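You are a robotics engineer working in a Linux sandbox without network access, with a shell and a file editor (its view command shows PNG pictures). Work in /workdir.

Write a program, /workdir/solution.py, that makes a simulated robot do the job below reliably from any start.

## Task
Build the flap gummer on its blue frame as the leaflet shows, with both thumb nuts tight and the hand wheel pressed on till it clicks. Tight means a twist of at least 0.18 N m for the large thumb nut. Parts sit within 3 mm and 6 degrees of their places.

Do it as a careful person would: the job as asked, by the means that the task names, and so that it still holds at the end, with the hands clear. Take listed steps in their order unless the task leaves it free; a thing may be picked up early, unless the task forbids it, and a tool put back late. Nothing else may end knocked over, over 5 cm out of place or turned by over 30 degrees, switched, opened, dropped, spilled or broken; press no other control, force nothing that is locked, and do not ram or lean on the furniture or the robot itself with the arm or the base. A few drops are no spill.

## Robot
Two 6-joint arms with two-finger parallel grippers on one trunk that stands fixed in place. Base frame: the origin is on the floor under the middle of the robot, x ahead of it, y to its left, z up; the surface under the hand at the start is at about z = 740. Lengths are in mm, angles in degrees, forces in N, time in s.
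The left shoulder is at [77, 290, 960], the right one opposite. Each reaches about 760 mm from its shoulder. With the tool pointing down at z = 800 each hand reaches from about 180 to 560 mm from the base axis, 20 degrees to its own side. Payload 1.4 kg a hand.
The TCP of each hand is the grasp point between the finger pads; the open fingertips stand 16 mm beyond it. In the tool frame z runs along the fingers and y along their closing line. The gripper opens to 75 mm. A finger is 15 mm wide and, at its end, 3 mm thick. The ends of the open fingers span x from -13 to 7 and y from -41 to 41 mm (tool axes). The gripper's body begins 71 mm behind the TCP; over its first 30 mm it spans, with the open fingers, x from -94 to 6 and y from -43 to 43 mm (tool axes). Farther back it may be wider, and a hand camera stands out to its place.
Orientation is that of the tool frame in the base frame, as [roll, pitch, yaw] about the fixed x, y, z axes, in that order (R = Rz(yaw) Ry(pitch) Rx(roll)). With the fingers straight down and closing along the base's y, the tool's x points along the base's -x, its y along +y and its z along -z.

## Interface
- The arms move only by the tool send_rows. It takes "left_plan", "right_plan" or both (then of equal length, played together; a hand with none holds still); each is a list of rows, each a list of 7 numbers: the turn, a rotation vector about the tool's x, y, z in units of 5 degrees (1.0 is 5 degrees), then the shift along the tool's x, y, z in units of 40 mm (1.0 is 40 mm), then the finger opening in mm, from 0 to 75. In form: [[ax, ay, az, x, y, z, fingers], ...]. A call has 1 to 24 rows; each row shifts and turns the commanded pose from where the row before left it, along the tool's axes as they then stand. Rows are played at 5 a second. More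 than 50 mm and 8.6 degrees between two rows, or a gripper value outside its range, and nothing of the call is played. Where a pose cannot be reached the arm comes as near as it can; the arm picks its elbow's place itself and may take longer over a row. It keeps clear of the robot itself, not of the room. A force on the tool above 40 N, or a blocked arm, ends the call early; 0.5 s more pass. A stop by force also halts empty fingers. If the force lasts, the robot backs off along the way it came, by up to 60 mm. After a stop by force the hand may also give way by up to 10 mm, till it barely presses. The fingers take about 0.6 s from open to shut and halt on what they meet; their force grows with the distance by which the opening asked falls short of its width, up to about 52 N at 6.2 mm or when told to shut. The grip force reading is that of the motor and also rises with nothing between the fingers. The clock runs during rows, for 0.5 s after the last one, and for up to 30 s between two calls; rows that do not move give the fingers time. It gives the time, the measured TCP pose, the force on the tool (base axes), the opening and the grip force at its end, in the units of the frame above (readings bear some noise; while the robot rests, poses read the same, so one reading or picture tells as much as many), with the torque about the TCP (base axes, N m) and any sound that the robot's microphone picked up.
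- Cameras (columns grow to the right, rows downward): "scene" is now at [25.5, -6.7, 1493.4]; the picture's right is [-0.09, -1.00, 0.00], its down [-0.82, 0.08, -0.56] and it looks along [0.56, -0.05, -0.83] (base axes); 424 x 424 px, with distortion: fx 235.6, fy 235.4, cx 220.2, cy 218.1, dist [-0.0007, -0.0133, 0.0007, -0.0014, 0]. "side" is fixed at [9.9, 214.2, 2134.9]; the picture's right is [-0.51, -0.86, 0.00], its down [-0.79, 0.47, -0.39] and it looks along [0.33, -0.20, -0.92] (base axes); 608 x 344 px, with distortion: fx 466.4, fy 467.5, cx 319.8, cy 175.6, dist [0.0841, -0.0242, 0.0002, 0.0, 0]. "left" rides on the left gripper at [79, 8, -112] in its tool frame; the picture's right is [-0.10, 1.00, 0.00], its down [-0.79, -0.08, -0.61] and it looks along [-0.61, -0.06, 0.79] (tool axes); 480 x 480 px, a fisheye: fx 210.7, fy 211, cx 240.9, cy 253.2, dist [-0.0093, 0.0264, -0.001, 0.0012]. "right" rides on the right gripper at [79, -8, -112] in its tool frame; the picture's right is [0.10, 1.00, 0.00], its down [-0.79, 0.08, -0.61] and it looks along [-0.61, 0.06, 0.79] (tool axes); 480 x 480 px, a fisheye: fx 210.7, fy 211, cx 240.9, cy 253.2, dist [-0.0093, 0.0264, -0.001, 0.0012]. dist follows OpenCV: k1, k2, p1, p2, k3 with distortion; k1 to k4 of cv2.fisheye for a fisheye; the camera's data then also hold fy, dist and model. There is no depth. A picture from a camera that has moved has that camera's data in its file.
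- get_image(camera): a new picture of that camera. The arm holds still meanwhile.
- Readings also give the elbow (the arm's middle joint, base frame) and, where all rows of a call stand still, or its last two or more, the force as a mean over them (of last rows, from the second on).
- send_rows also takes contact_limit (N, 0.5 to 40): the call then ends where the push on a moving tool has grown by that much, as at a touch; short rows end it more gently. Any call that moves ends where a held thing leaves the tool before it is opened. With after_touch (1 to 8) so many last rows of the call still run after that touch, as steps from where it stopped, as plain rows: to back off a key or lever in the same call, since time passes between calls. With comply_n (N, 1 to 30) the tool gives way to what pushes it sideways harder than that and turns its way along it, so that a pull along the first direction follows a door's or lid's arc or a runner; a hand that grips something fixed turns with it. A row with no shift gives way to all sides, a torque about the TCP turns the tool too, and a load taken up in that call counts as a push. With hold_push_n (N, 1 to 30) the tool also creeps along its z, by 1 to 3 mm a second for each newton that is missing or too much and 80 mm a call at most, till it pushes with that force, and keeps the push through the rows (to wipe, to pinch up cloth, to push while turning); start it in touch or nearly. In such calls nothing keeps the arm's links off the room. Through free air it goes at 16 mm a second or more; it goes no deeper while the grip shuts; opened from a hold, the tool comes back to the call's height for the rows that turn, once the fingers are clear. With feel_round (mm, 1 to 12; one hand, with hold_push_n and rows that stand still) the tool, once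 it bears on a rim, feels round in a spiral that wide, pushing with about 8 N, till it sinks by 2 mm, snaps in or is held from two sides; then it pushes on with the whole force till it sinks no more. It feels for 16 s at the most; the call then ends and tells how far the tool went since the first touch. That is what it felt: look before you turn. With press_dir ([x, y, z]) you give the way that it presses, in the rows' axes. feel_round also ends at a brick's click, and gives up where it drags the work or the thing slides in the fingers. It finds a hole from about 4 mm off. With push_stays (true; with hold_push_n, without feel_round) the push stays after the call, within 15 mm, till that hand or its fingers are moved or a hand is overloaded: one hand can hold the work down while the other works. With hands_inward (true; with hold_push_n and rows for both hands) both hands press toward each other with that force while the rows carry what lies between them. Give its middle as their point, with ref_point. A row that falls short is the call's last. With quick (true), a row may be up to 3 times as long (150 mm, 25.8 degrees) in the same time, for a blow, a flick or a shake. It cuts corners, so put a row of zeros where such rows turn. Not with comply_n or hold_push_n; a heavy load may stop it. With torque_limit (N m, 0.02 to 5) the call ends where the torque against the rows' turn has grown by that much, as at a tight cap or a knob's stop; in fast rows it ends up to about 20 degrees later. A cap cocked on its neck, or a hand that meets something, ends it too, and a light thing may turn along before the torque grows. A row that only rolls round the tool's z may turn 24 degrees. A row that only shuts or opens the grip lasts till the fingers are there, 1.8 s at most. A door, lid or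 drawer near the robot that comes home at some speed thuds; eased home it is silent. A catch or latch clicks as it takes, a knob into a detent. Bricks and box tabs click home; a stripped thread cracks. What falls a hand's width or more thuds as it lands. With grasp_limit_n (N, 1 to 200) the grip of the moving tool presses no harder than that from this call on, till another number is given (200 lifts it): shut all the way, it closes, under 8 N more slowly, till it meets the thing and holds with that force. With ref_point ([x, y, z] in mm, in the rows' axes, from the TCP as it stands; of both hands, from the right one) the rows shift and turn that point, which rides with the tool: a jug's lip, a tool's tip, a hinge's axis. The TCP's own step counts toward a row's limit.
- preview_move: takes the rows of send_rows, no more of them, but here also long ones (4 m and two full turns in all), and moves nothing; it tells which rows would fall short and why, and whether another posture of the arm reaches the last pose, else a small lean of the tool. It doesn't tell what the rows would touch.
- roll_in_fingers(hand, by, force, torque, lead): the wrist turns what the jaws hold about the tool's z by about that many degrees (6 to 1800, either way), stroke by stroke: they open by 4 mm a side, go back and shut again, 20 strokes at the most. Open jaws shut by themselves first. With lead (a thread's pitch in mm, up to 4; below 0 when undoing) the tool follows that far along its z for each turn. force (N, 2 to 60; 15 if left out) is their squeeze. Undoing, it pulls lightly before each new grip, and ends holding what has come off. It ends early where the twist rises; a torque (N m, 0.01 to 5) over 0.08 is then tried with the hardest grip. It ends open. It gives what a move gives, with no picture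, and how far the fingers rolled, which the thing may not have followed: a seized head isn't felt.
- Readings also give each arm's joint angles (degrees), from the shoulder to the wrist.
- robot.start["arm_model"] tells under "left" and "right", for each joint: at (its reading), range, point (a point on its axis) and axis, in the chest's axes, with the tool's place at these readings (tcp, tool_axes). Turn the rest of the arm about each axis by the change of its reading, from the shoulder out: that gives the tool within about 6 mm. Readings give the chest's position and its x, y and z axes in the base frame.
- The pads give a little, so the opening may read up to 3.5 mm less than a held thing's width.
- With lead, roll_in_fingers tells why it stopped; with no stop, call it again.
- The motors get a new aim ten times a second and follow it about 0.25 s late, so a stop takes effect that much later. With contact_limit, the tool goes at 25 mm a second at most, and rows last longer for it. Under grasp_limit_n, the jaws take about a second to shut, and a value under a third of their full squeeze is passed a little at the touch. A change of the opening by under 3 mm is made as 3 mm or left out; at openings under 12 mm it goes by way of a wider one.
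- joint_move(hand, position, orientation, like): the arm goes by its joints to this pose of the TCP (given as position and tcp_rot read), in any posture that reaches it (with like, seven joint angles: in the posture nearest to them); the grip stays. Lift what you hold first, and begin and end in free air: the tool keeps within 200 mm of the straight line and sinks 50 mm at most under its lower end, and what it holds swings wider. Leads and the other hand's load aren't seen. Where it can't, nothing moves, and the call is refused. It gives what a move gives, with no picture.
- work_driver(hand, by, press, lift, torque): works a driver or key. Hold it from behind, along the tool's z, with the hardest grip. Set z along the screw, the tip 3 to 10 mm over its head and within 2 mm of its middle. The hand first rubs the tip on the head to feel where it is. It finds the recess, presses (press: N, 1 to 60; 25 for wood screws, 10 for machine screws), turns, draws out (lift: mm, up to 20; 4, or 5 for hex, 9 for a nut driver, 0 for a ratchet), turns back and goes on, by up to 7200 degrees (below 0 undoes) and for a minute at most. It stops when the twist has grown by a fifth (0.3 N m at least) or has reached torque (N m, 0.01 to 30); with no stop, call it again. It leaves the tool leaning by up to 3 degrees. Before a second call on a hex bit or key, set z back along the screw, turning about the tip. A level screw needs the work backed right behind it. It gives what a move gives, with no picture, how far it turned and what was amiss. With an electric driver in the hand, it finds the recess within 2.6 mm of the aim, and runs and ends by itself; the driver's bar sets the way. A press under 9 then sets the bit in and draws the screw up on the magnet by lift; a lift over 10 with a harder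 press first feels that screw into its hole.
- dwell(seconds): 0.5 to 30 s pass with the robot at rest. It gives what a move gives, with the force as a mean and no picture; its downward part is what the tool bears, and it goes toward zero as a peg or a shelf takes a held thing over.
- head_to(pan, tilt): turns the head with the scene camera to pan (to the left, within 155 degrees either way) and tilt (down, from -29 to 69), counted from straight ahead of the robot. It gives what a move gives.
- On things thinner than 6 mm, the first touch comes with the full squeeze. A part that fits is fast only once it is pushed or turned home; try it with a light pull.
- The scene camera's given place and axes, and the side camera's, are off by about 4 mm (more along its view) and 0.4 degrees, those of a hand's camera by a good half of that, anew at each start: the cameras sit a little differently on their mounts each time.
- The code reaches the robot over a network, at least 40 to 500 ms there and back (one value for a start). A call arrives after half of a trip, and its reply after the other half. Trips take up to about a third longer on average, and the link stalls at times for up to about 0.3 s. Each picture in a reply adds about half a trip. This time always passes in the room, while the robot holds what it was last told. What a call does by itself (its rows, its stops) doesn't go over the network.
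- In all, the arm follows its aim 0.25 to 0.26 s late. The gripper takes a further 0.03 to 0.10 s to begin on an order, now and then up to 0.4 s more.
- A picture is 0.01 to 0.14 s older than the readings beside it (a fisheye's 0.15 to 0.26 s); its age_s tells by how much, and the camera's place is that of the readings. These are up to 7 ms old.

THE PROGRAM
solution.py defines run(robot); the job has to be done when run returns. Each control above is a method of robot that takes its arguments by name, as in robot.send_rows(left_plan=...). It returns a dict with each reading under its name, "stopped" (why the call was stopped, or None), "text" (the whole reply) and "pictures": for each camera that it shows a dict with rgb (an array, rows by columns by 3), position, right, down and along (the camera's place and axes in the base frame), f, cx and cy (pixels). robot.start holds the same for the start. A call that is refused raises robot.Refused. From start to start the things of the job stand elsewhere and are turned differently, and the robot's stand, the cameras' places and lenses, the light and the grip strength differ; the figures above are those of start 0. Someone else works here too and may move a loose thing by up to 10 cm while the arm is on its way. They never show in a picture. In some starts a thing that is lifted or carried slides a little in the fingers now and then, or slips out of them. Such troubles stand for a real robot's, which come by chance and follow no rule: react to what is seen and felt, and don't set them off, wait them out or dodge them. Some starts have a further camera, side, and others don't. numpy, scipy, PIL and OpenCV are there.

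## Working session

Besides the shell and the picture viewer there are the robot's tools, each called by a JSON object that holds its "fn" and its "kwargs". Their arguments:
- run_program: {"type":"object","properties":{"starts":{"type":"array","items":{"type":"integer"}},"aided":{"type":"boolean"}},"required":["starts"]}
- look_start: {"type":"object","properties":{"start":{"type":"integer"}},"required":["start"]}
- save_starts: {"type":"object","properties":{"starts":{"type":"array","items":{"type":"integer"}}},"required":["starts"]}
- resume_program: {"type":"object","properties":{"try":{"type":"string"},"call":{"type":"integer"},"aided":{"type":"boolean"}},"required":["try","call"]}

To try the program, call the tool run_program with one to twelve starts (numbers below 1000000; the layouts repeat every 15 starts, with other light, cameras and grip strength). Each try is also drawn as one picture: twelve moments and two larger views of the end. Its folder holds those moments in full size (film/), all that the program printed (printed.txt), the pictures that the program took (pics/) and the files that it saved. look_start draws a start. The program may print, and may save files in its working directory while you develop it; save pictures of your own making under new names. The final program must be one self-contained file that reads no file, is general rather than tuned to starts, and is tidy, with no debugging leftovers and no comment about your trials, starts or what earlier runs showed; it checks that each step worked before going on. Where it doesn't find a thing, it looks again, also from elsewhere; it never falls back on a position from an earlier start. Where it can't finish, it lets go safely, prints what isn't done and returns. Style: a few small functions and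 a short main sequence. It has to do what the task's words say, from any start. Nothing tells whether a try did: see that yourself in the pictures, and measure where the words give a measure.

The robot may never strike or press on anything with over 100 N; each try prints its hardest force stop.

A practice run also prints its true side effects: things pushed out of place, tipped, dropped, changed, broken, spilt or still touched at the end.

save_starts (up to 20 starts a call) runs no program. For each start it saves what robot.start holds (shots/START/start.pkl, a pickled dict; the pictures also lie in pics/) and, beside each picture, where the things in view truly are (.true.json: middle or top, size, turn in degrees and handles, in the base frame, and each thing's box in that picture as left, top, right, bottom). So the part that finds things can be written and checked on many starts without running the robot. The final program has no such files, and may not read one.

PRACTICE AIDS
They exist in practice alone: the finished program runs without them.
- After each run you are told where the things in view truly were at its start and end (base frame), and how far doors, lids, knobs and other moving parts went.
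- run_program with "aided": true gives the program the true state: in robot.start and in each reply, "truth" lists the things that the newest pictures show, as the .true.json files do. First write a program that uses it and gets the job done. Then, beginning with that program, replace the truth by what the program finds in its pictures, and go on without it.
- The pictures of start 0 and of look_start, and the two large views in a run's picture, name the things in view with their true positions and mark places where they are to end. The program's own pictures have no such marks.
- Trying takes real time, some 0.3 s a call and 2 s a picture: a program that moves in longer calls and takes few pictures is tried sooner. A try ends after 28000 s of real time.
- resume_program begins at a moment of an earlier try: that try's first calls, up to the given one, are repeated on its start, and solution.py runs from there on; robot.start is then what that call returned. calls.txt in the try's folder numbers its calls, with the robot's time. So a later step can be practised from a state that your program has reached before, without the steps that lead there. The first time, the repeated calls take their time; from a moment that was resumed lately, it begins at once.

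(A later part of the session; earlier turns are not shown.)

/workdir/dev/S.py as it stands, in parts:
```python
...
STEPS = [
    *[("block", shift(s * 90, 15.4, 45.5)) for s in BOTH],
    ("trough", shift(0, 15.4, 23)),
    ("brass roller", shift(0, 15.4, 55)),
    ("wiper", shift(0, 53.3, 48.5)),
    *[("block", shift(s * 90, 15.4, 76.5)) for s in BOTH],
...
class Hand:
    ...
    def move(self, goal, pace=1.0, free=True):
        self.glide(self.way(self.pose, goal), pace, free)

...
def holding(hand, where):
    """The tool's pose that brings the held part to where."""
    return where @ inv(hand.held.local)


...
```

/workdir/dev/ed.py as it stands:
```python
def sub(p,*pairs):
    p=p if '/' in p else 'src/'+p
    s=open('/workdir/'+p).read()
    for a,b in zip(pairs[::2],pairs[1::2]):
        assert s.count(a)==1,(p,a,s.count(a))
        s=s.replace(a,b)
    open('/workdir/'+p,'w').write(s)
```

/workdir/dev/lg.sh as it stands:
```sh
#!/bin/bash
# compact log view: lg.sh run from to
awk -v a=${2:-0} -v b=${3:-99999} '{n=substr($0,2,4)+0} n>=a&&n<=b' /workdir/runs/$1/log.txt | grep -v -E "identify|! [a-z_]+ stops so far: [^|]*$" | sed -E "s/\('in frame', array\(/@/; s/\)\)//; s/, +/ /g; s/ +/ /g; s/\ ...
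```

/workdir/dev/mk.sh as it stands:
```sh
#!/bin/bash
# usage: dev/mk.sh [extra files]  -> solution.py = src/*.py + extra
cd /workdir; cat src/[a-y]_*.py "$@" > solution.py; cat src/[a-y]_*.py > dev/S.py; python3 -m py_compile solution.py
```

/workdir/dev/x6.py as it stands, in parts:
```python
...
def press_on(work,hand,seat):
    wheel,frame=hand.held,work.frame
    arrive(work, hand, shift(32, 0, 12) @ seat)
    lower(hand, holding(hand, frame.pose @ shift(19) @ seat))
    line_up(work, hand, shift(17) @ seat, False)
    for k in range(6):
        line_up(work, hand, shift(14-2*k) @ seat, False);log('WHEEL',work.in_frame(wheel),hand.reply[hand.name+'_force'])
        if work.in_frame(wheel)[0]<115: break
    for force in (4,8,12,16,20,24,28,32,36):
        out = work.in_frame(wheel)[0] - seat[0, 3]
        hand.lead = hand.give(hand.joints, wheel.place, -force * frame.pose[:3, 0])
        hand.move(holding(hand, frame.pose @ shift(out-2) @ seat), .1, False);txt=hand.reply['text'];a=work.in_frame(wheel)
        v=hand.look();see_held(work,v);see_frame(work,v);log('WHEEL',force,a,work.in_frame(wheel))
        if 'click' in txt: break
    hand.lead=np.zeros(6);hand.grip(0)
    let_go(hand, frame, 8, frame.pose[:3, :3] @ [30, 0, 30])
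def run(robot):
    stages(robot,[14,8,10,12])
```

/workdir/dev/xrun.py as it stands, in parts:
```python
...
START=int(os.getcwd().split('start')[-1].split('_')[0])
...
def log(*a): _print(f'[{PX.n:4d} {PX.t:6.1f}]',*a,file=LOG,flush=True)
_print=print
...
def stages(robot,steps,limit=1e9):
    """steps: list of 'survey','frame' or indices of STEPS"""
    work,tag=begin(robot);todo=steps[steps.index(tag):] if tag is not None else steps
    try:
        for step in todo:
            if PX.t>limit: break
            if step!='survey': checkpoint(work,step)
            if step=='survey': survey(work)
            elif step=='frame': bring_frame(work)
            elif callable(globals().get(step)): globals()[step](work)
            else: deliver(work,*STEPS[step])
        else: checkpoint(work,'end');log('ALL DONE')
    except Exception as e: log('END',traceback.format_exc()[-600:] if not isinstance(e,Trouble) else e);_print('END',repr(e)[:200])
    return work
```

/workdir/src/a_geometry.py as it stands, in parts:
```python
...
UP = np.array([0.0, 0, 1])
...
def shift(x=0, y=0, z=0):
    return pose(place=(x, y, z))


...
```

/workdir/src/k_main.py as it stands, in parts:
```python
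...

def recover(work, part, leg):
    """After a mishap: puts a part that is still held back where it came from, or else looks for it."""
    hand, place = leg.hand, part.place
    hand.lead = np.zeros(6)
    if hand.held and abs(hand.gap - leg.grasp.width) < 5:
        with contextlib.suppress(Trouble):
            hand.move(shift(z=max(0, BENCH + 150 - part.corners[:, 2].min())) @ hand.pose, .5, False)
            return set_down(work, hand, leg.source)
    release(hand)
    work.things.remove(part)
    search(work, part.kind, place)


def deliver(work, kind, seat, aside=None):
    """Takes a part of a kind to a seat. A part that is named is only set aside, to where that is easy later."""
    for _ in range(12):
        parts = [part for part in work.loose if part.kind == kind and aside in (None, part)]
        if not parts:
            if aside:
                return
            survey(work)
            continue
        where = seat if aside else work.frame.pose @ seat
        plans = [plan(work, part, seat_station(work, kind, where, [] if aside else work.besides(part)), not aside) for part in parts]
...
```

```bash
cd /workdir; sed -i 's/    for _ in range(12):\n        parts/XX/' src/k_main.py; ./py - <<'EOF'
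from ed import sub
sub('k_main.py','for _ in range(12):','for _ in range(TRIES):','def recover(','TRIES = 12\n\n\ndef recover(')
sub('dev/xrun.py','''            else: deliver(work,*STEPS[step])
''','''            else:
                try: deliver(work,*STEPS[step])
                except Trouble as e:
                    if not GO_ON: raise
                    log('GAVE UP',step,e);_print('GAVE UP',step,e)
''',"PX=None\n","PX=None;GO_ON=False\n")
sub('dev/x6.py','''    stages(robot,[14,8,10,12])''','''    global GO_ON,TRIES
    GO_ON,TRIES=True,3
    plans={17:[0,1,3,14,9,11,13],20:[0,1,3,14,15,16],27:[0,1,3,14,4],39:[8,10,12,4,9,11],23:range(8),29:[4,0,1,3,5,6,7],25:[8,9,10,11,15,16,17],21:[15,16,17,4,8,10],16:[4,15,16,17,8,10]}
    stages(robot,['survey',*plans[START]],620)''','''        hand.move(holding(hand, frame.pose @ shift(out-2) @ seat), .1, False);txt''','''        with contextlib.suppress(Trouble): hand.move(holding(hand, frame.pose @ shift(out-2) @ seat), .1, False)
        txt''')
EOF
dev/mk.sh dev/xrun.py dev/x6.py; (for i in $(seq 200); do free -m | awk '/Mem/{print $3}'; sleep 10; done > /tmp/mem.txt &) 
```

```text
(no output)
```

{"fn": "run_program", "kwargs": {"starts": [17,20,27,39,23,29,25,21,16], "aided": true}}

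```text
start 17: the program ran to its end; ended at 628 s after 372 calls; force stops 0; side effects: none; picture: runs/019_start17/film.png
truly, at the start (base frame, mm): gummer frame middle [538.0, -224.0, 809.0], turned 160.0 degrees; bearing block middle [376.0, -70.0, 756.0], turned -61.0 degrees; bearing block middle [326.0, -319.0, 756.0], turned 99.0 degrees; bearing block middle [318.0, -433.0, 756.0], turned 26.0 degrees; bearing block middle [467.0, -463.0, 756.0], turned 25.0 degrees; brass gumming roller middle [506.0, 45.0, 766.0], turned -178.0 degrees; red pressure roller middle [586.0, 55.0, 766.0], turned -178.0 degrees; paste trough middle [389.0, 50.0, 751.0], turned 89.0 degrees; wiper bar middle [310.0, 136.0, 751.0], turned 75.0 degrees; feed table middle [562.0, -493.0, 757.0], turned -92.0 degrees; guide fence middle [585.0, -361.0, 748.0], turned -102.0 degrees; cap plate middle [372.0, -560.0, 744.0], turned 108.0 degrees; rubber buffer middle [435.0, -80.0, 745.0], turned -126.0 degrees; guide fence middle [469.0, -532.0, 748.0], turned -115.0 degrees; cap plate middle [732.0, -533.0, 744.0], turned 85.0 degrees; rubber buffer middle [273.0, -28.0, 745.0], turned 28.0 degrees
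truly, at the end (base frame, mm): gummer frame middle [573.0, -236.0, 809.0], turned 165.0 degrees; bearing block middle [376.0, -70.0, 756.0], turned -61.0 degrees; bearing block middle [326.0, -319.0, 756.0], turned 99.0 degrees; bearing block middle [657.0, -273.0, 802.0], turned -15.0 degrees; bearing block middle [483.0, -227.0, 802.0], turned 165.0 degrees; brass gumming roller middle [563.0, -248.0, 796.0], turned 75.0 degrees; red pressure roller middle [586.0, 55.0, 766.0], turned -178.0 degrees; paste trough middle [389.0, 50.0, 751.0], turned 89.0 degrees; wiper bar middle [310.0, 136.0, 751.0], turned 75.0 degrees; feed table middle [562.0, -493.0, 757.0], turned -92.0 degrees; guide fence middle [585.0, -361.0, 748.0], turned -102.0 degrees; cap plate middle [482.0, -226.0, 854.0], turned 164.0 degrees; rubber buffer middle [478.0, -247.0, 864.0], turned -60.0 degrees; guide fence middle [469.0, -532.0, 748.0], turned -115.0 degrees; cap plate middle [732.0, -533.0, 744.0], turned 85.0 degrees; rubber buffer middle [273.0, -28.0, 745.0], turned 28.0 degrees

start 20: the program ran to its end; ended at 916 s after 552 calls; force stops 0; side effects: none; picture: runs/019_start20/film.png
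truly, at the start (base frame, mm): gummer frame middle [567.0, -58.0, 809.0], turned -176.0 degrees; bearing block middle [404.0, -105.0, 756.0], turned 145.0 degrees; bearing block middle [400.0, 103.0, 756.0], turned -10.0 degrees; bearing block middle [586.0, -226.0, 756.0], turned -8.0 degrees; bearing block middle [762.0, -229.0, 756.0], turned -118.0 degrees; brass gumming roller middle [563.0, 285.0, 766.0], turned -179.0 degrees; red pressure roller middle [643.0, 295.0, 766.0], turned -179.0 degrees; paste trough middle [463.0, 295.0, 751.0], turned -95.0 degrees; wiper bar middle [342.0, 293.0, 751.0], turned -91.0 degrees; feed table middle [703.0, -363.0, 757.0], turned -61.0 degrees; guide fence middle [567.0, -398.0, 748.0], turned 137.0 degrees; cap plate middle [351.0, -456.0, 744.0], turned 20.0 degrees; rubber buffer middle [508.0, -215.0, 745.0], turned -95.0 degrees; guide fence middle [369.0, -221.0, 748.0], turned 149.0 degrees; cap plate middle [415.0, -372.0, 744.0], turned -155.0 degrees; rubber buffer middle [332.0, -43.0, 745.0], turned 41.0 degrees
truly, at the end (base frame, mm): gummer frame middle [594.0, -57.0, 809.0], turned -175.0 degrees; bearing block middle [404.0, -105.0, 756.0], turned 145.0 degrees; bearing block middle [506.0, -79.0, 802.0], turned 5.0 degrees; bearing block middle [586.0, -226.0, 756.0], turned -8.0 degrees; bearing block middle [762.0, -229.0, 756.0], turned -118.0 degrees; brass gumming roller middle [588.0, -74.0, 794.0], turned 94.0 degrees; red pressure roller middle [643.0, 295.0, 766.0], turned -179.0 degrees; paste trough middle [463.0, 295.0, 751.0], turned -95.0 degrees; wiper bar middle [342.0, 293.0, 751.0], turned -91.0 degrees; feed table middle [591.0, -20.0, 809.0], turned 5.0 degrees; guide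 fence middle [657.0, -14.0, 820.0], turned -175.0 degrees; cap plate middle [351.0, -456.0, 744.0], turned 20.0 degrees; rubber buffer middle [508.0, -215.0, 745.0], turned -95.0 degrees; guide fence middle [369.0, -221.0, 748.0], turned 149.0 degrees; cap plate middle [415.0, -372.0, 744.0], turned -155.0 degrees; rubber buffer middle [332.0, -43.0, 745.0], turned 41.0 degrees
GAVE UP 0 the block is out of reach

start 27: the program ran to its end; ended at 763 s after 426 calls; force stops 0; side effects: none; picture: runs/019_start27/film.png
truly, at the start (base frame, mm): gummer frame middle [592.0, -6.0, 809.0], turned 109.0 degrees; bearing block middle [382.0, 181.0, 756.0], turned -80.0 degrees; bearing block middle [492.0, 153.0, 756.0], turned 55.0 degrees; bearing block middle [421.0, 138.0, 756.0], turned -178.0 degrees; bearing block middle [434.0, -51.0, 756.0], turned 92.0 degrees; brass gumming roller middle [564.0, 305.0, 766.0], turned 172.0 degrees; red pressure roller middle [644.0, 301.0, 766.0], turned 172.0 degrees; paste trough middle [459.0, 335.0, 751.0], turned -90.0 degrees; wiper bar middle [381.0, 364.0, 751.0], turned -95.0 degrees; feed table middle [601.0, -289.0, 757.0], turned -82.0 degrees; guide fence middle [520.0, -195.0, 748.0], turned -166.0 degrees; cap plate middle [423.0, -316.0, 744.0], turned -22.0 degrees; rubber buffer middle [355.0, -79.0, 745.0], turned -163.0 degrees; guide fence middle [791.0, -199.0, 748.0], turned -110.0 degrees; cap plate middle [452.0, -418.0, 744.0], turned -137.0 degrees; rubber buffer middle [469.0, -165.0, 745.0], turned -105.0 degrees
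truly, at the end (base frame, mm): gummer frame middle [604.0, -52.0, 809.0], turned 109.0 degrees; bearing block middle [382.0, 181.0, 756.0], turned -80.0 degrees; bearing block middle [561.0, 28.0, 802.0], turned 109.0 degrees; bearing block middle [421.0, 138.0, 756.0], turned -178.0 degrees; bearing block middle [619.0, -142.0, 802.0], turned 109.0 degrees; brass gumming roller middle [323.0, -284.0, 761.0], turned 159.0 degrees; red pressure roller middle [644.0, 301.0, 766.0], turned 172.0 degrees; paste trough middle [487.0, 275.0, 751.0], turned -89.0 degrees; wiper bar middle [381.0, 364.0, 751.0], turned -95.0 degrees; feed table middle [601.0, -289.0, 757.0], turned -82.0 degrees; guide fence middle [406.0, -394.0, 748.0], turned -90.0 degrees; cap plate middle [409.0, -433.0, 744.0], turned -8.0 degrees; rubber buffer middle [355.0, -79.0, 745.0], turned -163.0 degrees; guide fence middle [791.0, -199.0, 748.0], turned -110.0 degrees; cap plate middle [455.0, -422.0, 744.0], turned -129.0 degrees; rubber buffer middle [469.0, -165.0, 745.0], turned -105.0 degrees
GAVE UP 14 the wheel is out of reach

start 39: the program ran to its end; ended at 1170 s after 479 calls; force stops 0; side effects: none; picture: runs/019_start39/film.png
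truly, at the start (base frame, mm): gummer frame middle [423.0, 399.0, 809.0], turned -45.0 degrees; bearing block middle [255.0, 387.0, 756.0], turned -144.0 degrees; bearing block middle [550.0, 494.0, 756.0], turned -164.0 degrees; bearing block middle [280.0, 260.0, 756.0], turned 89.0 degrees; bearing block middle [491.0, 544.0, 756.0], turned -136.0 degrees; brass gumming roller middle [263.0, 629.0, 766.0], turned -112.0 degrees; red pressure roller middle [286.0, 706.0, 766.0], turned -112.0 degrees; paste trough middle [153.0, 540.0, 751.0], turned -56.0 degrees; wiper bar middle [37.0, 510.0, 751.0], turned 133.0 degrees; feed table middle [792.0, 302.0, 757.0], turned -48.0 degrees; guide fence middle [552.0, 338.0, 748.0], turned 129.0 degrees; cap plate middle [400.0, 245.0, 744.0], turned 179.0 degrees; rubber buffer middle [476.0, 56.0, 745.0], turned -151.0 degrees; guide fence middle [688.0, 77.0, 748.0], turned -90.0 degrees; cap plate middle [625.0, 171.0, 744.0], turned 63.0 degrees; rubber buffer middle [513.0, 263.0, 745.0], turned 66.0 degrees
truly, at the end (base frame, mm): gummer frame middle [423.0, 399.0, 809.0], turned -45.0 degrees; bearing block middle [255.0, 387.0, 756.0], turned -144.0 degrees; bearing block middle [550.0, 494.0, 756.0], turned -164.0 degrees; bearing block middle [280.0, 260.0, 756.0], turned 89.0 degrees; bearing block middle [491.0, 544.0, 756.0], turned -136.0 degrees; brass gumming roller middle [263.0, 629.0, 766.0], turned -112.0 degrees; red pressure roller middle [286.0, 706.0, 766.0], turned -112.0 degrees; paste trough middle [153.0, 540.0, 751.0], turned -56.0 degrees; wiper bar middle [37.0, 510.0, 751.0], turned 133.0 degrees; feed table middle [792.0, 302.0, 757.0], turned -48.0 degrees; guide fence middle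 [552.0, 338.0, 748.0], turned 129.0 degrees; cap plate middle [369.0, 472.0, 854.0], turned -44.0 degrees; rubber buffer middle [476.0, 56.0, 745.0], turned -151.0 degrees; guide fence middle [688.0, 77.0, 748.0], turned -90.0 degrees; cap plate middle [625.0, 171.0, 744.0], turned 63.0 degrees; rubber buffer middle [384.0, 486.0, 864.0], turned 86.0 degrees
GAVE UP 12 the nut could not be fitted

start 23: the program ran to its end; ended at 782 s after 417 calls; force stops 0; side effects: none; picture: runs/019_start23/film.png
truly, at the start (base frame, mm): gummer frame middle [459.0, -15.0, 809.0], turned -86.0 degrees; bearing block middle [588.0, 20.0, 756.0], turned -122.0 degrees; bearing block middle [285.0, -4.0, 756.0], turned -121.0 degrees; bearing block middle [524.0, -268.0, 756.0], turned -84.0 degrees; bearing block middle [265.0, -275.0, 756.0], turned 117.0 degrees; brass gumming roller middle [459.0, 277.0, 766.0], turned -173.0 degrees; red pressure roller middle [537.0, 295.0, 766.0], turned -173.0 degrees; paste trough middle [358.0, 313.0, 751.0], turned -84.0 degrees; wiper bar middle [249.0, 309.0, 751.0], turned -114.0 degrees; feed table middle [428.0, -355.0, 757.0], turned -117.0 degrees; guide fence middle [307.0, -518.0, 748.0], turned 76.0 degrees; cap plate middle [598.0, -280.0, 744.0], turned 85.0 degrees; rubber buffer middle [301.0, -89.0, 745.0], turned -180.0 degrees; guide fence middle [317.0, -364.0, 748.0], turned -168.0 degrees; cap plate middle [260.0, -431.0, 744.0], turned -100.0 degrees; rubber buffer middle [315.0, -235.0, 745.0], turned 100.0 degrees
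truly, at the end (base frame, mm): gummer frame middle [459.0, -15.0, 809.0], turned -86.0 degrees; bearing block middle [588.0, 20.0, 756.0], turned -122.0 degrees; bearing block middle [481.0, -104.0, 802.0], turned 94.0 degrees; bearing block middle [467.0, 76.0, 802.0], turned -86.0 degrees; bearing block middle [265.0, -275.0, 756.0], turned 117.0 degrees; brass gumming roller middle [474.0, -23.0, 796.0], turned 4.0 degrees; red pressure roller middle [537.0, 295.0, 766.0], turned -173.0 degrees; paste trough middle [473.0, -14.0, 775.0], turned -86.0 degrees; wiper bar middle [503.0, -13.0, 800.0], turned -86.0 degrees; feed table middle [428.0, -355.0, 757.0], turned -117.0 degrees; guide fence middle [307.0, -518.0, 748.0], turned 76.0 degrees; cap plate middle [598.0, -280.0, 744.0], turned 85.0 degrees; rubber buffer middle [301.0, -89.0, 745.0], turned -180.0 degrees; guide fence middle [317.0, -364.0, 748.0], turned -168.0 degrees; cap plate middle [260.0, -431.0, 744.0], turned -100.0 degrees; rubber buffer middle [315.0, -235.0, 745.0], turned 100.0 degrees
GAVE UP 4 the wiper is out of reach

start 29: the program ran to its end; ended at 805 s after 393 calls; force stops 0; side effects: none; picture: runs/019_start29/film.png
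truly, at the start (base frame, mm): gummer frame middle [494.0, -136.0, 809.0], turned -82.0 degrees; bearing block middle [633.0, -40.0, 756.0], turned 70.0 degrees; bearing block middle [296.0, -274.0, 756.0], turned 29.0 degrees; bearing block middle [664.0, -247.0, 756.0], turned -98.0 degrees; bearing block middle [345.0, -196.0, 756.0], turned 25.0 degrees; brass gumming roller middle [499.0, 188.0, 766.0], turned 172.0 degrees; red pressure roller middle [579.0, 184.0, 766.0], turned 172.0 degrees; paste trough middle [402.0, 72.0, 751.0], turned -87.0 degrees; wiper bar middle [305.0, 149.0, 751.0], turned -97.0 degrees; feed table middle [514.0, -362.0, 757.0], turned -86.0 degrees; guide fence middle [304.0, -99.0, 748.0], turned 9.0 degrees; cap plate middle [412.0, -320.0, 744.0], turned -5.0 degrees; rubber buffer middle [512.0, -608.0, 745.0], turned -94.0 degrees; guide fence middle [537.0, -486.0, 748.0], turned 99.0 degrees; cap plate middle [624.0, -383.0, 744.0], turned -159.0 degrees; rubber buffer middle [640.0, -540.0, 745.0], turned -45.0 degrees
truly, at the end (base frame, mm): gummer frame middle [494.0, -136.0, 809.0], turned -82.0 degrees; bearing block middle [633.0, -40.0, 756.0], turned 70.0 degrees; bearing block middle [296.0, -274.0, 756.0], turned 29.0 degrees; bearing block middle [664.0, -247.0, 756.0], turned -98.0 degrees; bearing block middle [345.0, -196.0, 756.0], turned 25.0 degrees; brass gumming roller middle [499.0, 188.0, 766.0], turned 172.0 degrees; red pressure roller middle [579.0, 184.0, 766.0], turned 172.0 degrees; paste trough middle [402.0, 72.0, 751.0], turned -87.0 degrees; wiper bar middle [538.0, -129.0, 800.0], turned -82.0 degrees; feed table middle [514.0, -362.0, 757.0], turned -86.0 degrees; guide fence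 middle [304.0, -99.0, 748.0], turned 9.0 degrees; cap plate middle [412.0, -320.0, 744.0], turned -5.0 degrees; rubber buffer middle [512.0, -608.0, 745.0], turned -94.0 degrees; guide fence middle [537.0, -486.0, 748.0], turned 99.0 degrees; cap plate middle [624.0, -383.0, 744.0], turned -159.0 degrees; rubber buffer middle [640.0, -540.0, 745.0], turned -45.0 degrees
GAVE UP 4 the wiper could not be fitted

start 25: the program ran to its end; ended at 1016 s after 499 calls; force stops 0; side effects: none; picture: runs/019_start25/film.png
truly, at the start (base frame, mm): gummer frame middle [553.0, 25.0, 809.0], turned 83.0 degrees; bearing block middle [425.0, 322.0, 756.0], turned -52.0 degrees; bearing block middle [482.0, -128.0, 756.0], turned -116.0 degrees; bearing block middle [418.0, -64.0, 756.0], turned -37.0 degrees; bearing block middle [548.0, 181.0, 756.0], turned -109.0 degrees; brass gumming roller middle [546.0, 326.0, 766.0], turned 177.0 degrees; red pressure roller middle [626.0, 330.0, 766.0], turned 177.0 degrees; paste trough middle [375.0, 120.0, 751.0], turned -120.0 degrees; wiper bar middle [287.0, 128.0, 751.0], turned -90.0 degrees; feed table middle [528.0, -299.0, 757.0], turned -95.0 degrees; guide fence middle [529.0, -468.0, 748.0], turned 55.0 degrees; cap plate middle [660.0, -302.0, 744.0], turned 72.0 degrees; rubber buffer middle [465.0, -173.0, 745.0], turned -94.0 degrees; guide fence middle [642.0, -213.0, 748.0], turned 144.0 degrees; cap plate middle [292.0, -313.0, 744.0], turned -161.0 degrees; rubber buffer middle [342.0, -20.0, 745.0], turned -10.0 degrees
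truly, at the end (base frame, mm): gummer frame middle [553.0, 25.0, 809.0], turned 83.0 degrees; bearing block middle [425.0, 322.0, 756.0], turned -52.0 degrees; bearing block middle [482.0, -128.0, 756.0], turned -116.0 degrees; bearing block middle [418.0, -64.0, 756.0], turned -37.0 degrees; bearing block middle [548.0, 181.0, 756.0], turned -109.0 degrees; brass gumming roller middle [546.0, 326.0, 766.0], turned 177.0 degrees; red pressure roller middle [626.0, 330.0, 766.0], turned 177.0 degrees; paste trough middle [375.0, 120.0, 751.0], turned -120.0 degrees; wiper bar middle [287.0, 128.0, 751.0], turned -90.0 degrees; feed table middle [528.0, -299.0, 757.0], turned -95.0 degrees; guide fence middle [529.0, -468.0, 748.0], turned 55.0 degrees; cap plate middle [528.0, -62.0, 854.0], turned 85.0 degrees; rubber buffer middle [508.0, -60.0, 864.0], turned 171.0 degrees; guide fence middle [642.0, -213.0, 748.0], turned 144.0 degrees; cap plate middle [549.0, 117.0, 854.0], turned -97.0 degrees; rubber buffer middle [542.0, 124.0, 868.0], turned 122.0 degrees
GAVE UP 11 the buffer could not be fitted

start 21: the program ran to its end; ended at 582 s after 317 calls; force stops 0; side effects: none; picture: runs/019_start21/film.png
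truly, at the start (base frame, mm): gummer frame middle [548.0, -88.0, 809.0], turned -89.0 degrees; bearing block middle [482.0, 85.0, 756.0], turned 178.0 degrees; bearing block middle [571.0, 97.0, 756.0], turned -142.0 degrees; bearing block middle [670.0, -3.0, 756.0], turned 170.0 degrees; bearing block middle [405.0, -39.0, 756.0], turned -12.0 degrees; brass gumming roller middle [555.0, 265.0, 766.0], turned 169.0 degrees; red pressure roller middle [635.0, 257.0, 766.0], turned 169.0 degrees; paste trough middle [438.0, 251.0, 751.0], turned -94.0 degrees; wiper bar middle [359.0, 183.0, 751.0], turned 85.0 degrees; feed table middle [523.0, -404.0, 757.0], turned -97.0 degrees; guide fence middle [331.0, -516.0, 748.0], turned -12.0 degrees; cap plate middle [511.0, -273.0, 744.0], turned -143.0 degrees; rubber buffer middle [421.0, 20.0, 745.0], turned 146.0 degrees; guide fence middle [356.0, -289.0, 748.0], turned 93.0 degrees; cap plate middle [461.0, -550.0, 744.0], turned 144.0 degrees; rubber buffer middle [647.0, -276.0, 745.0], turned -8.0 degrees
truly, at the end (base frame, mm): gummer frame middle [548.0, -88.0, 809.0], turned -89.0 degrees; bearing block middle [482.0, 85.0, 756.0], turned 178.0 degrees; bearing block middle [571.0, 97.0, 756.0], turned -142.0 degrees; bearing block middle [670.0, -3.0, 756.0], turned 170.0 degrees; bearing block middle [405.0, -39.0, 756.0], turned -12.0 degrees; brass gumming roller middle [555.0, 265.0, 766.0], turned 169.0 degrees; red pressure roller middle [635.0, 257.0, 766.0], turned 169.0 degrees; paste trough middle [438.0, 251.0, 751.0], turned -94.0 degrees; wiper bar middle [359.0, 183.0, 751.0], turned 85.0 degrees; feed table middle [510.0, -89.0, 809.0], turned 91.0 degrees; guide fence middle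 [509.0, -22.0, 820.0], turned 91.0 degrees; cap plate middle [560.0, 1.0, 854.0], turned -89.0 degrees; rubber buffer middle [601.0, 1.0, 805.0], turned 18.0 degrees; guide fence middle [512.0, -155.0, 820.0], turned 91.0 degrees; cap plate middle [461.0, -550.0, 744.0], turned 144.0 degrees; rubber buffer middle [581.0, 3.0, 864.0], turned -10.0 degrees
GAVE UP 4 the wiper is out of reach

start 16: the program ran to its end; ended at 735 s after 408 calls; force stops 0; side effects: none; picture: runs/019_start16/film.png
truly, at the start (base frame, mm): gummer frame middle [585.0, -46.0, 809.0], turned 86.0 degrees; bearing block middle [456.0, -95.0, 756.0], turned -155.0 degrees; bearing block middle [607.0, -198.0, 756.0], turned 172.0 degrees; bearing block middle [512.0, -218.0, 756.0], turned 75.0 degrees; bearing block middle [502.0, -399.0, 756.0], turned 99.0 degrees; brass gumming roller middle [555.0, 269.0, 766.0], turned -178.0 degrees; red pressure roller middle [634.0, 280.0, 766.0], turned -178.0 degrees; paste trough middle [412.0, 176.0, 751.0], turned -90.0 degrees; wiper bar middle [348.0, 170.0, 751.0], turned -88.0 degrees; feed table middle [579.0, -327.0, 757.0], turned -88.0 degrees; guide fence middle [353.0, -47.0, 748.0], turned 137.0 degrees; cap plate middle [314.0, -234.0, 744.0], turned -2.0 degrees; rubber buffer middle [335.0, -333.0, 745.0], turned 149.0 degrees; guide fence middle [377.0, -492.0, 748.0], turned -130.0 degrees; cap plate middle [445.0, -267.0, 744.0], turned -58.0 degrees; rubber buffer middle [470.0, 59.0, 745.0], turned 125.0 degrees
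truly, at the end (base frame, mm): gummer frame middle [585.0, -46.0, 809.0], turned 86.0 degrees; bearing block middle [456.0, -95.0, 756.0], turned -155.0 degrees; bearing block middle [607.0, -198.0, 756.0], turned 172.0 degrees; bearing block middle [512.0, -218.0, 756.0], turned 75.0 degrees; bearing block middle [502.0, -399.0, 756.0], turned 99.0 degrees; brass gumming roller middle [555.0, 269.0, 766.0], turned -178.0 degrees; red pressure roller middle [634.0, 280.0, 766.0], turned -178.0 degrees; paste trough middle [412.0, 176.0, 751.0], turned -90.0 degrees; wiper bar middle [324.0, 83.0, 750.0], turned -88.0 degrees; feed table middle [579.0, -327.0, 757.0], turned -88.0 degrees; guide fence middle [353.0, -47.0, 748.0], turned 137.0 degrees; cap plate middle [314.0, -234.0, 744.0], turned -2.0 degrees; rubber buffer middle [335.0, -333.0, 745.0], turned 149.0 degrees; guide fence middle [377.0, -495.0, 748.0], turned -131.0 degrees; cap plate middle [445.0, -267.0, 744.0], turned -58.0 degrees; rubber buffer middle [470.0, 59.0, 745.0], turned 125.0 degrees
GAVE UP 4 the wiper could not be fitted
GAVE UP 15 the table is out of reach
GAVE UP 16 the fence could not be fitted
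```

```bash
cd /workdir; sort -n /tmp/mem.txt | tail -1; for s in 17 20 27; do echo == $s; N=500 dev/lg.sh 019_start$s | grep -E "WHEEL|! |plan wheel|TROUBLE|push" | cut -c1-175 | head -32; done
```

```text
2393
== 17
127 pick TROUBLE the block is not where it was
196 plan wheel 17.2 l w54 t30 c0 [291 -161]>[416 -213] q[-66 62 -20 -90 43 15] 
230 WHEEL [120.5 15.4 55] [1.0 -2.4 -0.7]
240 WHEEL [119.1 16.3 53.6] [1.3 -0.1 -1.4]
245 WHEEL [116.7 15.3 55] [-1.1 2.0 -1.1]
254 WHEEL [113.9 15.3 54.5] [-0.5 -0.8 -1.2]
255 push lead [1 -0.3 -0.6 -2.7 0.8 -0] short [-0.4 -0.2 -0.2 0.9 0.2 0.1] off [-0.1 -0.2 -0.5 -0.2 2 3.6] gap 52.4 F [-0.8 2.0 -1.6] [0.12 0.04 -0.02]
256 WHEEL 4 [108.7 12.9 54.2] [109.9 13.7 54]
257 push lead [2 -0.6 -1.2 -5.2 1.5 -0] short [-0.3 -0.1 -0.1 0.3 0 0.3] off [-0.2 0 0.1 0.5 2.2 2.2] gap 52.4 F [-9.8 6.4 -2.9] [0.02 0.06 -0.07]
258 WHEEL 8 [106.2 12.8 54.2] [107.3 14.3 53.5]
259 push lead [3 -0.9 -1.7 -7.7 1.9 0.1] short [0.1 -0.3 0.2 -0.3 -0.6 -0.2] off [-0.5 0 0.1 1.4 0.4 0] gap 52.4 F [-13.4 7.8 -0.9] [-0.06 -0.06 -0.04]
260 WHEEL 12 [106 14.5 53.9] [107.7 15 53.2]
261 push lead [4.1 -1.2 -2.2 -10.4 3.1 0] short [0 0.1 -0.3 -0.1 -0.3 -0.2] off [-0.3 0.1 0 1.5 1.5 -0.1] gap 52.4 F [-14.9 5.1 -0.8] [0.02 0.1 -0.05]
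262 WHEEL 16 [106.5 13.5 54.2] [106.1 15.2 53.3]
263 ! send_rows heard: snap
263 push lead [4.9 -1.4 -2.7 -13.1 3.1 0.2] short [0.2 -0.3 -0.1 0.6 -1.1 -0.7] off [-0.9 -0.5 -0.7 1.3 -0.1 0.4] gap 52.4 F [-19.8 5.8 -1.3] [-0.09 -0.13 0.1]
264 WHEEL 20 [104.3 14.7 54] [106 15.2 54.1]
265 push lead [6 -1.9 -3.4 -16 4.4 0.1] short [0 0.1 -0.4 0.2 -0.3 -0.1] off [-0.3 0 0.1 1.4 0.8 -0.3] gap 52.4 F [-22.9 6.7 -1.0] [-0.02 -0.09 -0.03]
266 WHEEL 24 [105 14.2 54.2] [106.4 14.9 54.1]
267 ! send_rows stopped in row 8 (left hand): the arm was blocked; the commanded pose is now the measured one
269 WHEEL 28 [106.6 21.4 50.7] [107.3 13.7 53.4]
270 ! send_rows stopped in row 15 (left hand): the arm was blocked; the commanded pose is now the measured one
272 WHEEL 32 [95.5 17.6 55.5] [106.1 14.9 56.5]
273 ! send_rows stopped in row 14 (left hand): the arm was blocked; the commanded pose is now the measured one
275 WHEEL 36 [86.4 19.4 61.6] [105.2 14.8 60.3]
== 20
171 plan wheel 17.2 r w54 t30 c0 [562 -303]>[462 -89] q[44 32 42 -125 -40 -11] 
206 WHEEL [120.3 14.5 55.7] [0.9 0.8 -1.0]
214 WHEEL [118.6 13.7 55] [1.3 0.0 -1.3]
219 WHEEL [116.8 16 54.5] [0.1 0.0 -1.5]
227 WHEEL [114.2 15.6 54.9] [-0.5 -0.7 -1.5]
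228 push lead [-0.5 -0.4 -0.9 -3.1 -0.7 0] short [0.5 -0.1 0.3 0.7 -0.4 0.2] off [0 -0.5 1 -3.9 -0.7 2.9] gap 52.6 F [-1.0 -0.6 -1.4] [-0.06 0.12 0.01]
229 WHEEL 4 [107.8 15.7 57.3] [107.9 16 56.6]
230 push lead [-1.1 -0.7 -1.7 -5.8 -1.2 0] short [0.1 0.1 -0.1 0.1 0.2 -0.1] off [0.3 -0.1 0 -0.3 -1.8 0.2] gap 52.6 F [-8.1 -0.5 -1.4] [0.05 0.0 0.07]
231 WHEEL 8 [105.6 17.2 55.7] [106.3 15.7 55.7]
232 push lead [-1.7 -1.1 -2.5 -9.1 -2 0] short [-0.1 0.3 -0.5 0.5 0.2 -0.3] off [0.1 -0.3 -0.1 -0.1 -1 -1.4] gap 52.6 F [-13.6 -2.0 0.5] [0.0 -0.03 0.1]
233 WHEEL 12 [105.4 16.1 56.2] [106.6 15.8 55.1]
234 ! send_rows heard: snap
234 push lead [-2.2 -1.4 -3.4 -12.1 -2.7 0] short [0 0.2 0 -0.3 0 0] off [0.1 0.1 0 -0.1 -0.8 -0.4] gap 52.6 F [-17.7 -1.7 0.9] [-0.02 0.19 0.15]
235 WHEEL 16 [104.9 16.1 55.5] [105.5 15.5 54.9]
236 push lead [-2.8 -1.8 -4.2 -14.9 -3.1 0] short [-0.1 0.1 -0.5 0.7 0.2 -0.1] off [0.1 -0.3 0 0.3 -0.6 -1.2] gap 52.6 F [-20.6 -0.6 -0.3] [0.01 0.04 0.12]
237 WHEEL 20 [104.6 15.9 55.7] [105.2 15.5 55]
238 push lead [-3.3 -2.2 -5.1 -18.1 -3.8 0] short [0 0.4 -0.1 -0.6 -0.1 -0.1] off [0 0.3 -0.3 0.2 -1.1 -1.2] gap 52.6 F [-26.2 -2.0 1.4] [0.01 0.08 0.15]
239 WHEEL 24 [104.4 16.3 55.5] [105.2 15.1 55.2]
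240 push lead [-3.8 -2.6 -6 -21.2 -4.1 -0] short [0.3 0 0.1 0.3 -0.3 -0.3] off [-0.1 -0.2 0.1 -1.8 -0.4 1.4] gap 52.6 F [-25.6 -2.1 -1.7] [-0.01 0.21 0.14]
241 WHEEL 28 [101.1 15.5 55.9] [105.4 15 55.3]
242 ! send_rows stopped in row 5 (right hand): the arm was blocked; the commanded pose is now the measured one
244 WHEEL 32 [99.6 12.7 53.2] [105.7 14.8 56.9]
245 ! send_rows stopped in row 13 (right hand): the arm was blocked; the commanded pose is now the measured one
247 WHEEL 36 [93.5 13 63.8] [105.5 14.2 63.3]
263 ! send_rows stopped in row 7 (right hand): the held thing left the tool; the commanded pose is now the measured one
264 mount TROUBLE the right arm was stopped: stopped in row 7 (right hand): the held thing left the tool; the commanded pose is now the measured one
371 enter TROUBLE the fence does not go in
371 mount TROUBLE the fence does not go in
466 enter TROUBLE the fence does not go in
466 mount TROUBLE the fence does not go in
== 27
195 plan wheel 18.5 l w54 t30 c0 [381 -183]>[550 84] q[-7 53 -5 -75 -57 -41] 
226 WHEEL [120.4 15.2 55] [-0.8 -0.1 -0.5]
236 WHEEL [120 13.9 54.8] [-0.6 2.0 0.0]
241 WHEEL [119.6 14.1 54.2] [0.8 3.3 0.9]
246 WHEEL [119.4 13.7 54] [-2.5 3.9 0.6]
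255 WHEEL [111.7 15.8 54.6] [0.7 -0.1 -1.7]
256 push lead [-1.1 -0.2 -0.4 -1.8 -1.6 0] short [0.4 0.8 -0.8 0.3 -1.1 -0.7] off [-0.6 0.7 -0.3 -0.7 -2.5 0.8] gap 52.6 F [-3.2 1.6 2.3] [0.76 0.21 0.23]
257 WHEEL 4 [108.8 17.5 55.5] [109.5 16.6 52.3]
258 push lead [-2.2 -0.4 -0.8 -3.5 -3.1 -0] short [0.3 1.1 1.1 -2.7 -0.9 -0.5] off [-0.3 0.7 -0.8 -8.9 -1.2 -1.2] gap 52.6 F [-2.6 8.9 9.5] [2.86 0.8 -0.71]
259 WHEEL 8 [105.5 14.2 63.3] [108.6 14 63]
260 push lead [-3.4 -0.5 -1.1 -4.5 -3.4 -0] short [0 1.2 0 -0.8 -0.1 -1.2] off [-0.2 -0.1 -0.9 -7.6 -1.9 -3.3] gap 52.6 F [-4.8 10.2 4.2] [1.33 0.45 -0.05]
261 WHEEL 12 [106.9 14.8 63.5] [108.3 14 63.2]
262 ! send_rows heard: snap
262 push lead [-4.5 -0.6 -1.5 -6.1 -4.6 -0.1] short [0.1 1.3 0.1 -1.2 -0.6 -1] off [-0.4 0.3 -0.8 -8.1 -1.7 -2.8] gap 52.6 F [-8.8 14.1 6.0] [1.46 0.49 0.03]
263 WHEEL 16 [106.1 14.6 63.5] [106.1 14 64.2]
264 push lead [-5.6 -1 -2 -7.9 -6 -0.1] short [0.1 1.8 0.5 -3.2 -1.1 -0.3] off [-0.7 0.9 -1.1 -10 -2 -4.7] gap 52.6 F [-6.3 22.8 10.7] [2.53 0.73 -0.85]
265 WHEEL 20 [105 14.1 65.5] [106.2 13.9 63.7]
266 push lead [-6.8 -1 -2.3 -9 -6.7 -0.1] short [0 1.5 0.4 -2.4 -0.7 -0.6] off [-0.5 0.6 -1.1 -8.8 -1.8 -4] gap 52.6 F [-8.9 24.7 10.1] [2.53 0.71 -0.53]
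267 WHEEL 24 [104.9 14.3 64.3] [106.1 13.6 64.4]
268 push lead [-7.9 -1.2 -2.6 -10.5 -7.6 -0.1] short [0.1 1.5 0.8 -2.4 -0.6 -1.2] off [-0.4 0.4 -1.4 -11 -1.6 -3.4] gap 52.6 F [-9.8 25.5 7.6] [1.85 0.59 -0.12]
269 WHEEL 28 [103.6 13.6 66.2] [106.5 13.5 65.5]
270 push lead [-9 -1.3 -3 -12 -8.2 -0.1] short [1.2 1.4 1.4 -1.3 -1.2 -2] off [-0.3 0.2 -0.2 -17.6 -2.2 5.2] gap 52.6 F [-9.2 24.9 8.1] [2.36 0.77 0.28]
271 WHEEL 32 [93.9 13.8 70] [106.7 13.2 68.5]
272 push lead [-10 -1.5 -3.6 -13.8 -7.4 -0.3] short [3 1.6 1.9 5.6 -1 -2.6] off [0.6 -3.1 6.2 -41.7 -4.1 21.2] gap 52.6 F [-5.7 21.3 5.0] [1.29 0.52 1.04]
283 plan wheel 19.0 l w54 t40 c0 [390 -191]>[552 58] q[-15 47 -1 -78 -38 -46] 
286 pick TROUBLE the wheel is not where it was
426 plan wheel inf 
```

```bash
cd /workdir; for s in 39 17; do echo == $s; N=900 W=260 dev/lg.sh 019_start$s | grep -E "NUT|ROLL|! roll|plan nut" | head -34; done
```

```text
== 39
193 plan nut 9.7 l w25 t0 c0 [552 200]>[381 482] q[36 25 6 -32 1 82] 
193 plan nut 19.1 l w25 t30 c0 [561 -12]>[436 196] q[-23 40 16 -60 30 80] || l w25 t0 c0 [436 196]>[381 482] q[36 25 6 -32 1 82] 
214 NUT at [-90 35.1 135] tcp [-88.4 35.4 154.6] q [37.1 25.6 3.4 -28.3 -1.8 81.3]
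216 ! roll_in_fingers fingers rolled: 207.0 | strokes: 5
216 ROLL tcp [-94.9 27.9 120.1] q [24.2 24.7 12.3 -32.6 -0.6 -117.6] gap 74.8 [0.02 0.07 -0.03]
217 NUT seen 0.81 [-90.3 36.3 135.6]
218 ! roll_in_fingers fingers rolled: 2.0 | strokes: 4 | stopped: the arm has no room for the strokes
218 ROLL tcp [-96.5 28.5 116.5] q [24.1 25.1 12.9 -33.2 1 -120.3] gap 44.9 [-0.17 0.09 -0.32]
219 NUT seen 0.80 [-89.9 35.7 134.2]
220 ! roll_in_fingers fingers rolled: 2.0 | strokes: 5 | stopped: the arm has no room for the strokes
220 ROLL tcp [-97.1 35.3 120.4] q [23.3 25.1 12.2 -33.4 3.6 -119.7] gap 38.0 [-0.07 -0.09 -0.24]
221 NUT seen 0.78 [-90 35.6 133.8]
222 ! roll_in_fingers fingers rolled: 2.0 | strokes: 5 | stopped: the arm has no room for the strokes
222 ROLL tcp [-96.5 35.5 121.2] q [23.1 25.2 12.1 -33.3 4.2 -119.7] gap 37.4 [-0.11 -0.02 -0.18]
223 NUT seen 0.78 [-90.1 36 134.2]
224 ! roll_in_fingers fingers rolled: 2.0 | strokes: 5 | stopped: the arm has no room for the strokes
224 ROLL tcp [-96 36 121.6] q [22.9 25.3 11.9 -33.2 4.6 -119.6] gap 36.7 [-0.1 0.02 -0.2]
225 NUT seen 0.75 [-89.9 35.8 134.1]
226 ! roll_in_fingers fingers rolled: 2.0 | strokes: 5 | stopped: the arm has no room for the strokes
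226 ROLL tcp [-99.7 47.4 126.2] q [22.6 25.3 11.6 -34.9 8 -119.2] gap 25.6 [-0.01 -0.29 -0.06]
227 NUT seen 0.75 [-90 36.3 134.8]
228 ! roll_in_fingers fingers rolled: 3.0 | strokes: 3 | stopped: the arm has no room for the strokes
228 ROLL tcp [-108.7 50.3 121.6] q [23.4 27.4 10 -34.8 9 -112.5] gap 23.1 [0.14 -0.14 0.04]
229 NUT seen 0.77 [-90.3 36.4 134.9]
230 ! roll_in_fingers fingers rolled: 3.0 | strokes: 3 | stopped: the arm has no room for the strokes
230 ROLL tcp [-116.4 59.9 109.3] q [25 27 13.8 -41.4 9.8 -117] gap 20.5 [0.11 -0.03 0.05]
231 NUT seen 0.50 [-90.3 36.1 134.5]
232 ! roll_in_fingers fingers rolled: 0.0 | strokes: 0 | stopped: the grip shut on nothing
232 ROLL tcp [-123.3 58.1 93.2] q [25.1 29.4 14.6 -42.8 11.6 -117.8] gap 37.6 [-0.47 0.18 -0.08]
233 NUT seen 0.08 [-90.4 35.8 123.5]
345 plan nut 19.1 l w25 t30 c0 [560 -12]>[436 196] q[-23 39 16 -60 30 80] || l w25 t0 c0 [436 196]>[380 482] q[36 25 7 -32 1 82] 
345 plan nut 9.1 l w25 t0 c0 [-35 726]>[380 482] q[36 25 7 -32 1 82] 
475 plan nut 19.1 l w25 t30 c0 [561 -12]>[436 196] q[-23 39 17 -61 31 80] || l w25 t0 c0 [436 196]>[381 482] q[36 25 7 -33 1 82] 
475 plan nut 9.0 l w25 t0 c0 [-48 718]>[381 482] q[36 25 7 -33 1 82] 
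== 17
```

```bash
cd /workdir
for s in 17 20 27 39 23 29 25 21 16; do echo == $s; N=2000 W=120 dev/lg.sh 019_start$s | grep -E "CHECKPOINT|TROUBLE|seated False|GAVE|! .*stopped|heard|dip" | grep -v -E "mount TROUBLE|roll_in" | awk '/dip/{printf "d";next} /CHECKPOINT/{printf "\n%s[%s] ",$1,$3;next} {$2="";sub(/TROUBLE/,"");sub(/the commanded.*/,"");printf " %s;",$0}' | cut -c1-420; echo; done
```

```text
== 17

91[0] d
122[1]  127   the block is not where it was;d
166[3] dd
196[14]  263  send_rows heard: snap; 267  send_rows stopped in row 8 (left hand): the arm was blocked; ; 270  send_rows stopped in row 15 (left hand): the arm was blocked; ; 273  send_rows stopped in row 14 (left hand): the arm was blocked; ;
279[9] ddd
335[11] d

== 20

84[0]  84  UP 0 the block is out of reach;
84[1] dd
117[3] ddd
171[14]  234  send_rows heard: snap; 242  send_rows stopped in row 5 (right hand): the arm was blocked; ; 245  send_rows stopped in row 13 (right hand): the arm was blocked; ;
251[15]  263  send_rows stopped in row 7 (right hand): the held thing left the tool; ;dd
300[16] dddddddd 371   the fence does not go in;dddddddd 466   the fence does not go in;ddddddd
552[end] 

== 27

78[0] dd
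109[1] ddddd
160[3] dd
195[14]  262  send_rows heard: snap; 286   the wheel is not where it was; 426  UP 14 the wheel is out of reach;

== 39

95[8] dddddd
153[10]  158   the buffer is not where it was;d
193[12] d 238  False; 349   the nut is not where it was; 479  UP 12 the nut could not be fitted;

== 23

78[0] dddd
119[1] d
146[2] ddd
186[3] dd
221[4] dd 272  False; 417  UP 4 the wiper is out of reach;

== 29

78[4]  88   the fingers did not get the wiper;dd 132  False; 393  UP 4 the wiper could not be fitted;

== 25

93[8]  101   the cap is not where it was;dd
145[9] dd
201[10] d
232[11]  244  send_rows stopped in row 4 (left hand): the held thing left the tool; ; 245   the left arm was stopped: stopped in row 4 (left hand): the held thing left the tool; ;dddddddd 340  send_rows stopped in row 6 (left hand): the held thing left the tool; ; 353   the buffer is not where it was; 499  UP 11 the buffer could not be fitted;

== 21

92[15] d
115[16] dd
143[17] d
166[4]  166  UP 4 the wiper is out of reach;
166[8] dd
200[10] ddddddd 277  False;d
317[end] 

== 16

102[4]  111   the wiper is not where it was;dddddddd 198   the wiper does not go in; 214   the fingers did not get the wiper; 223  UP 4 the wiper could not be fitted;
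223[15]  223  UP 15 the table is out of reach;
223[16] ddddddddd 350   the fence does not go in;d 408  UP 16 the fence could not be fitted;
```

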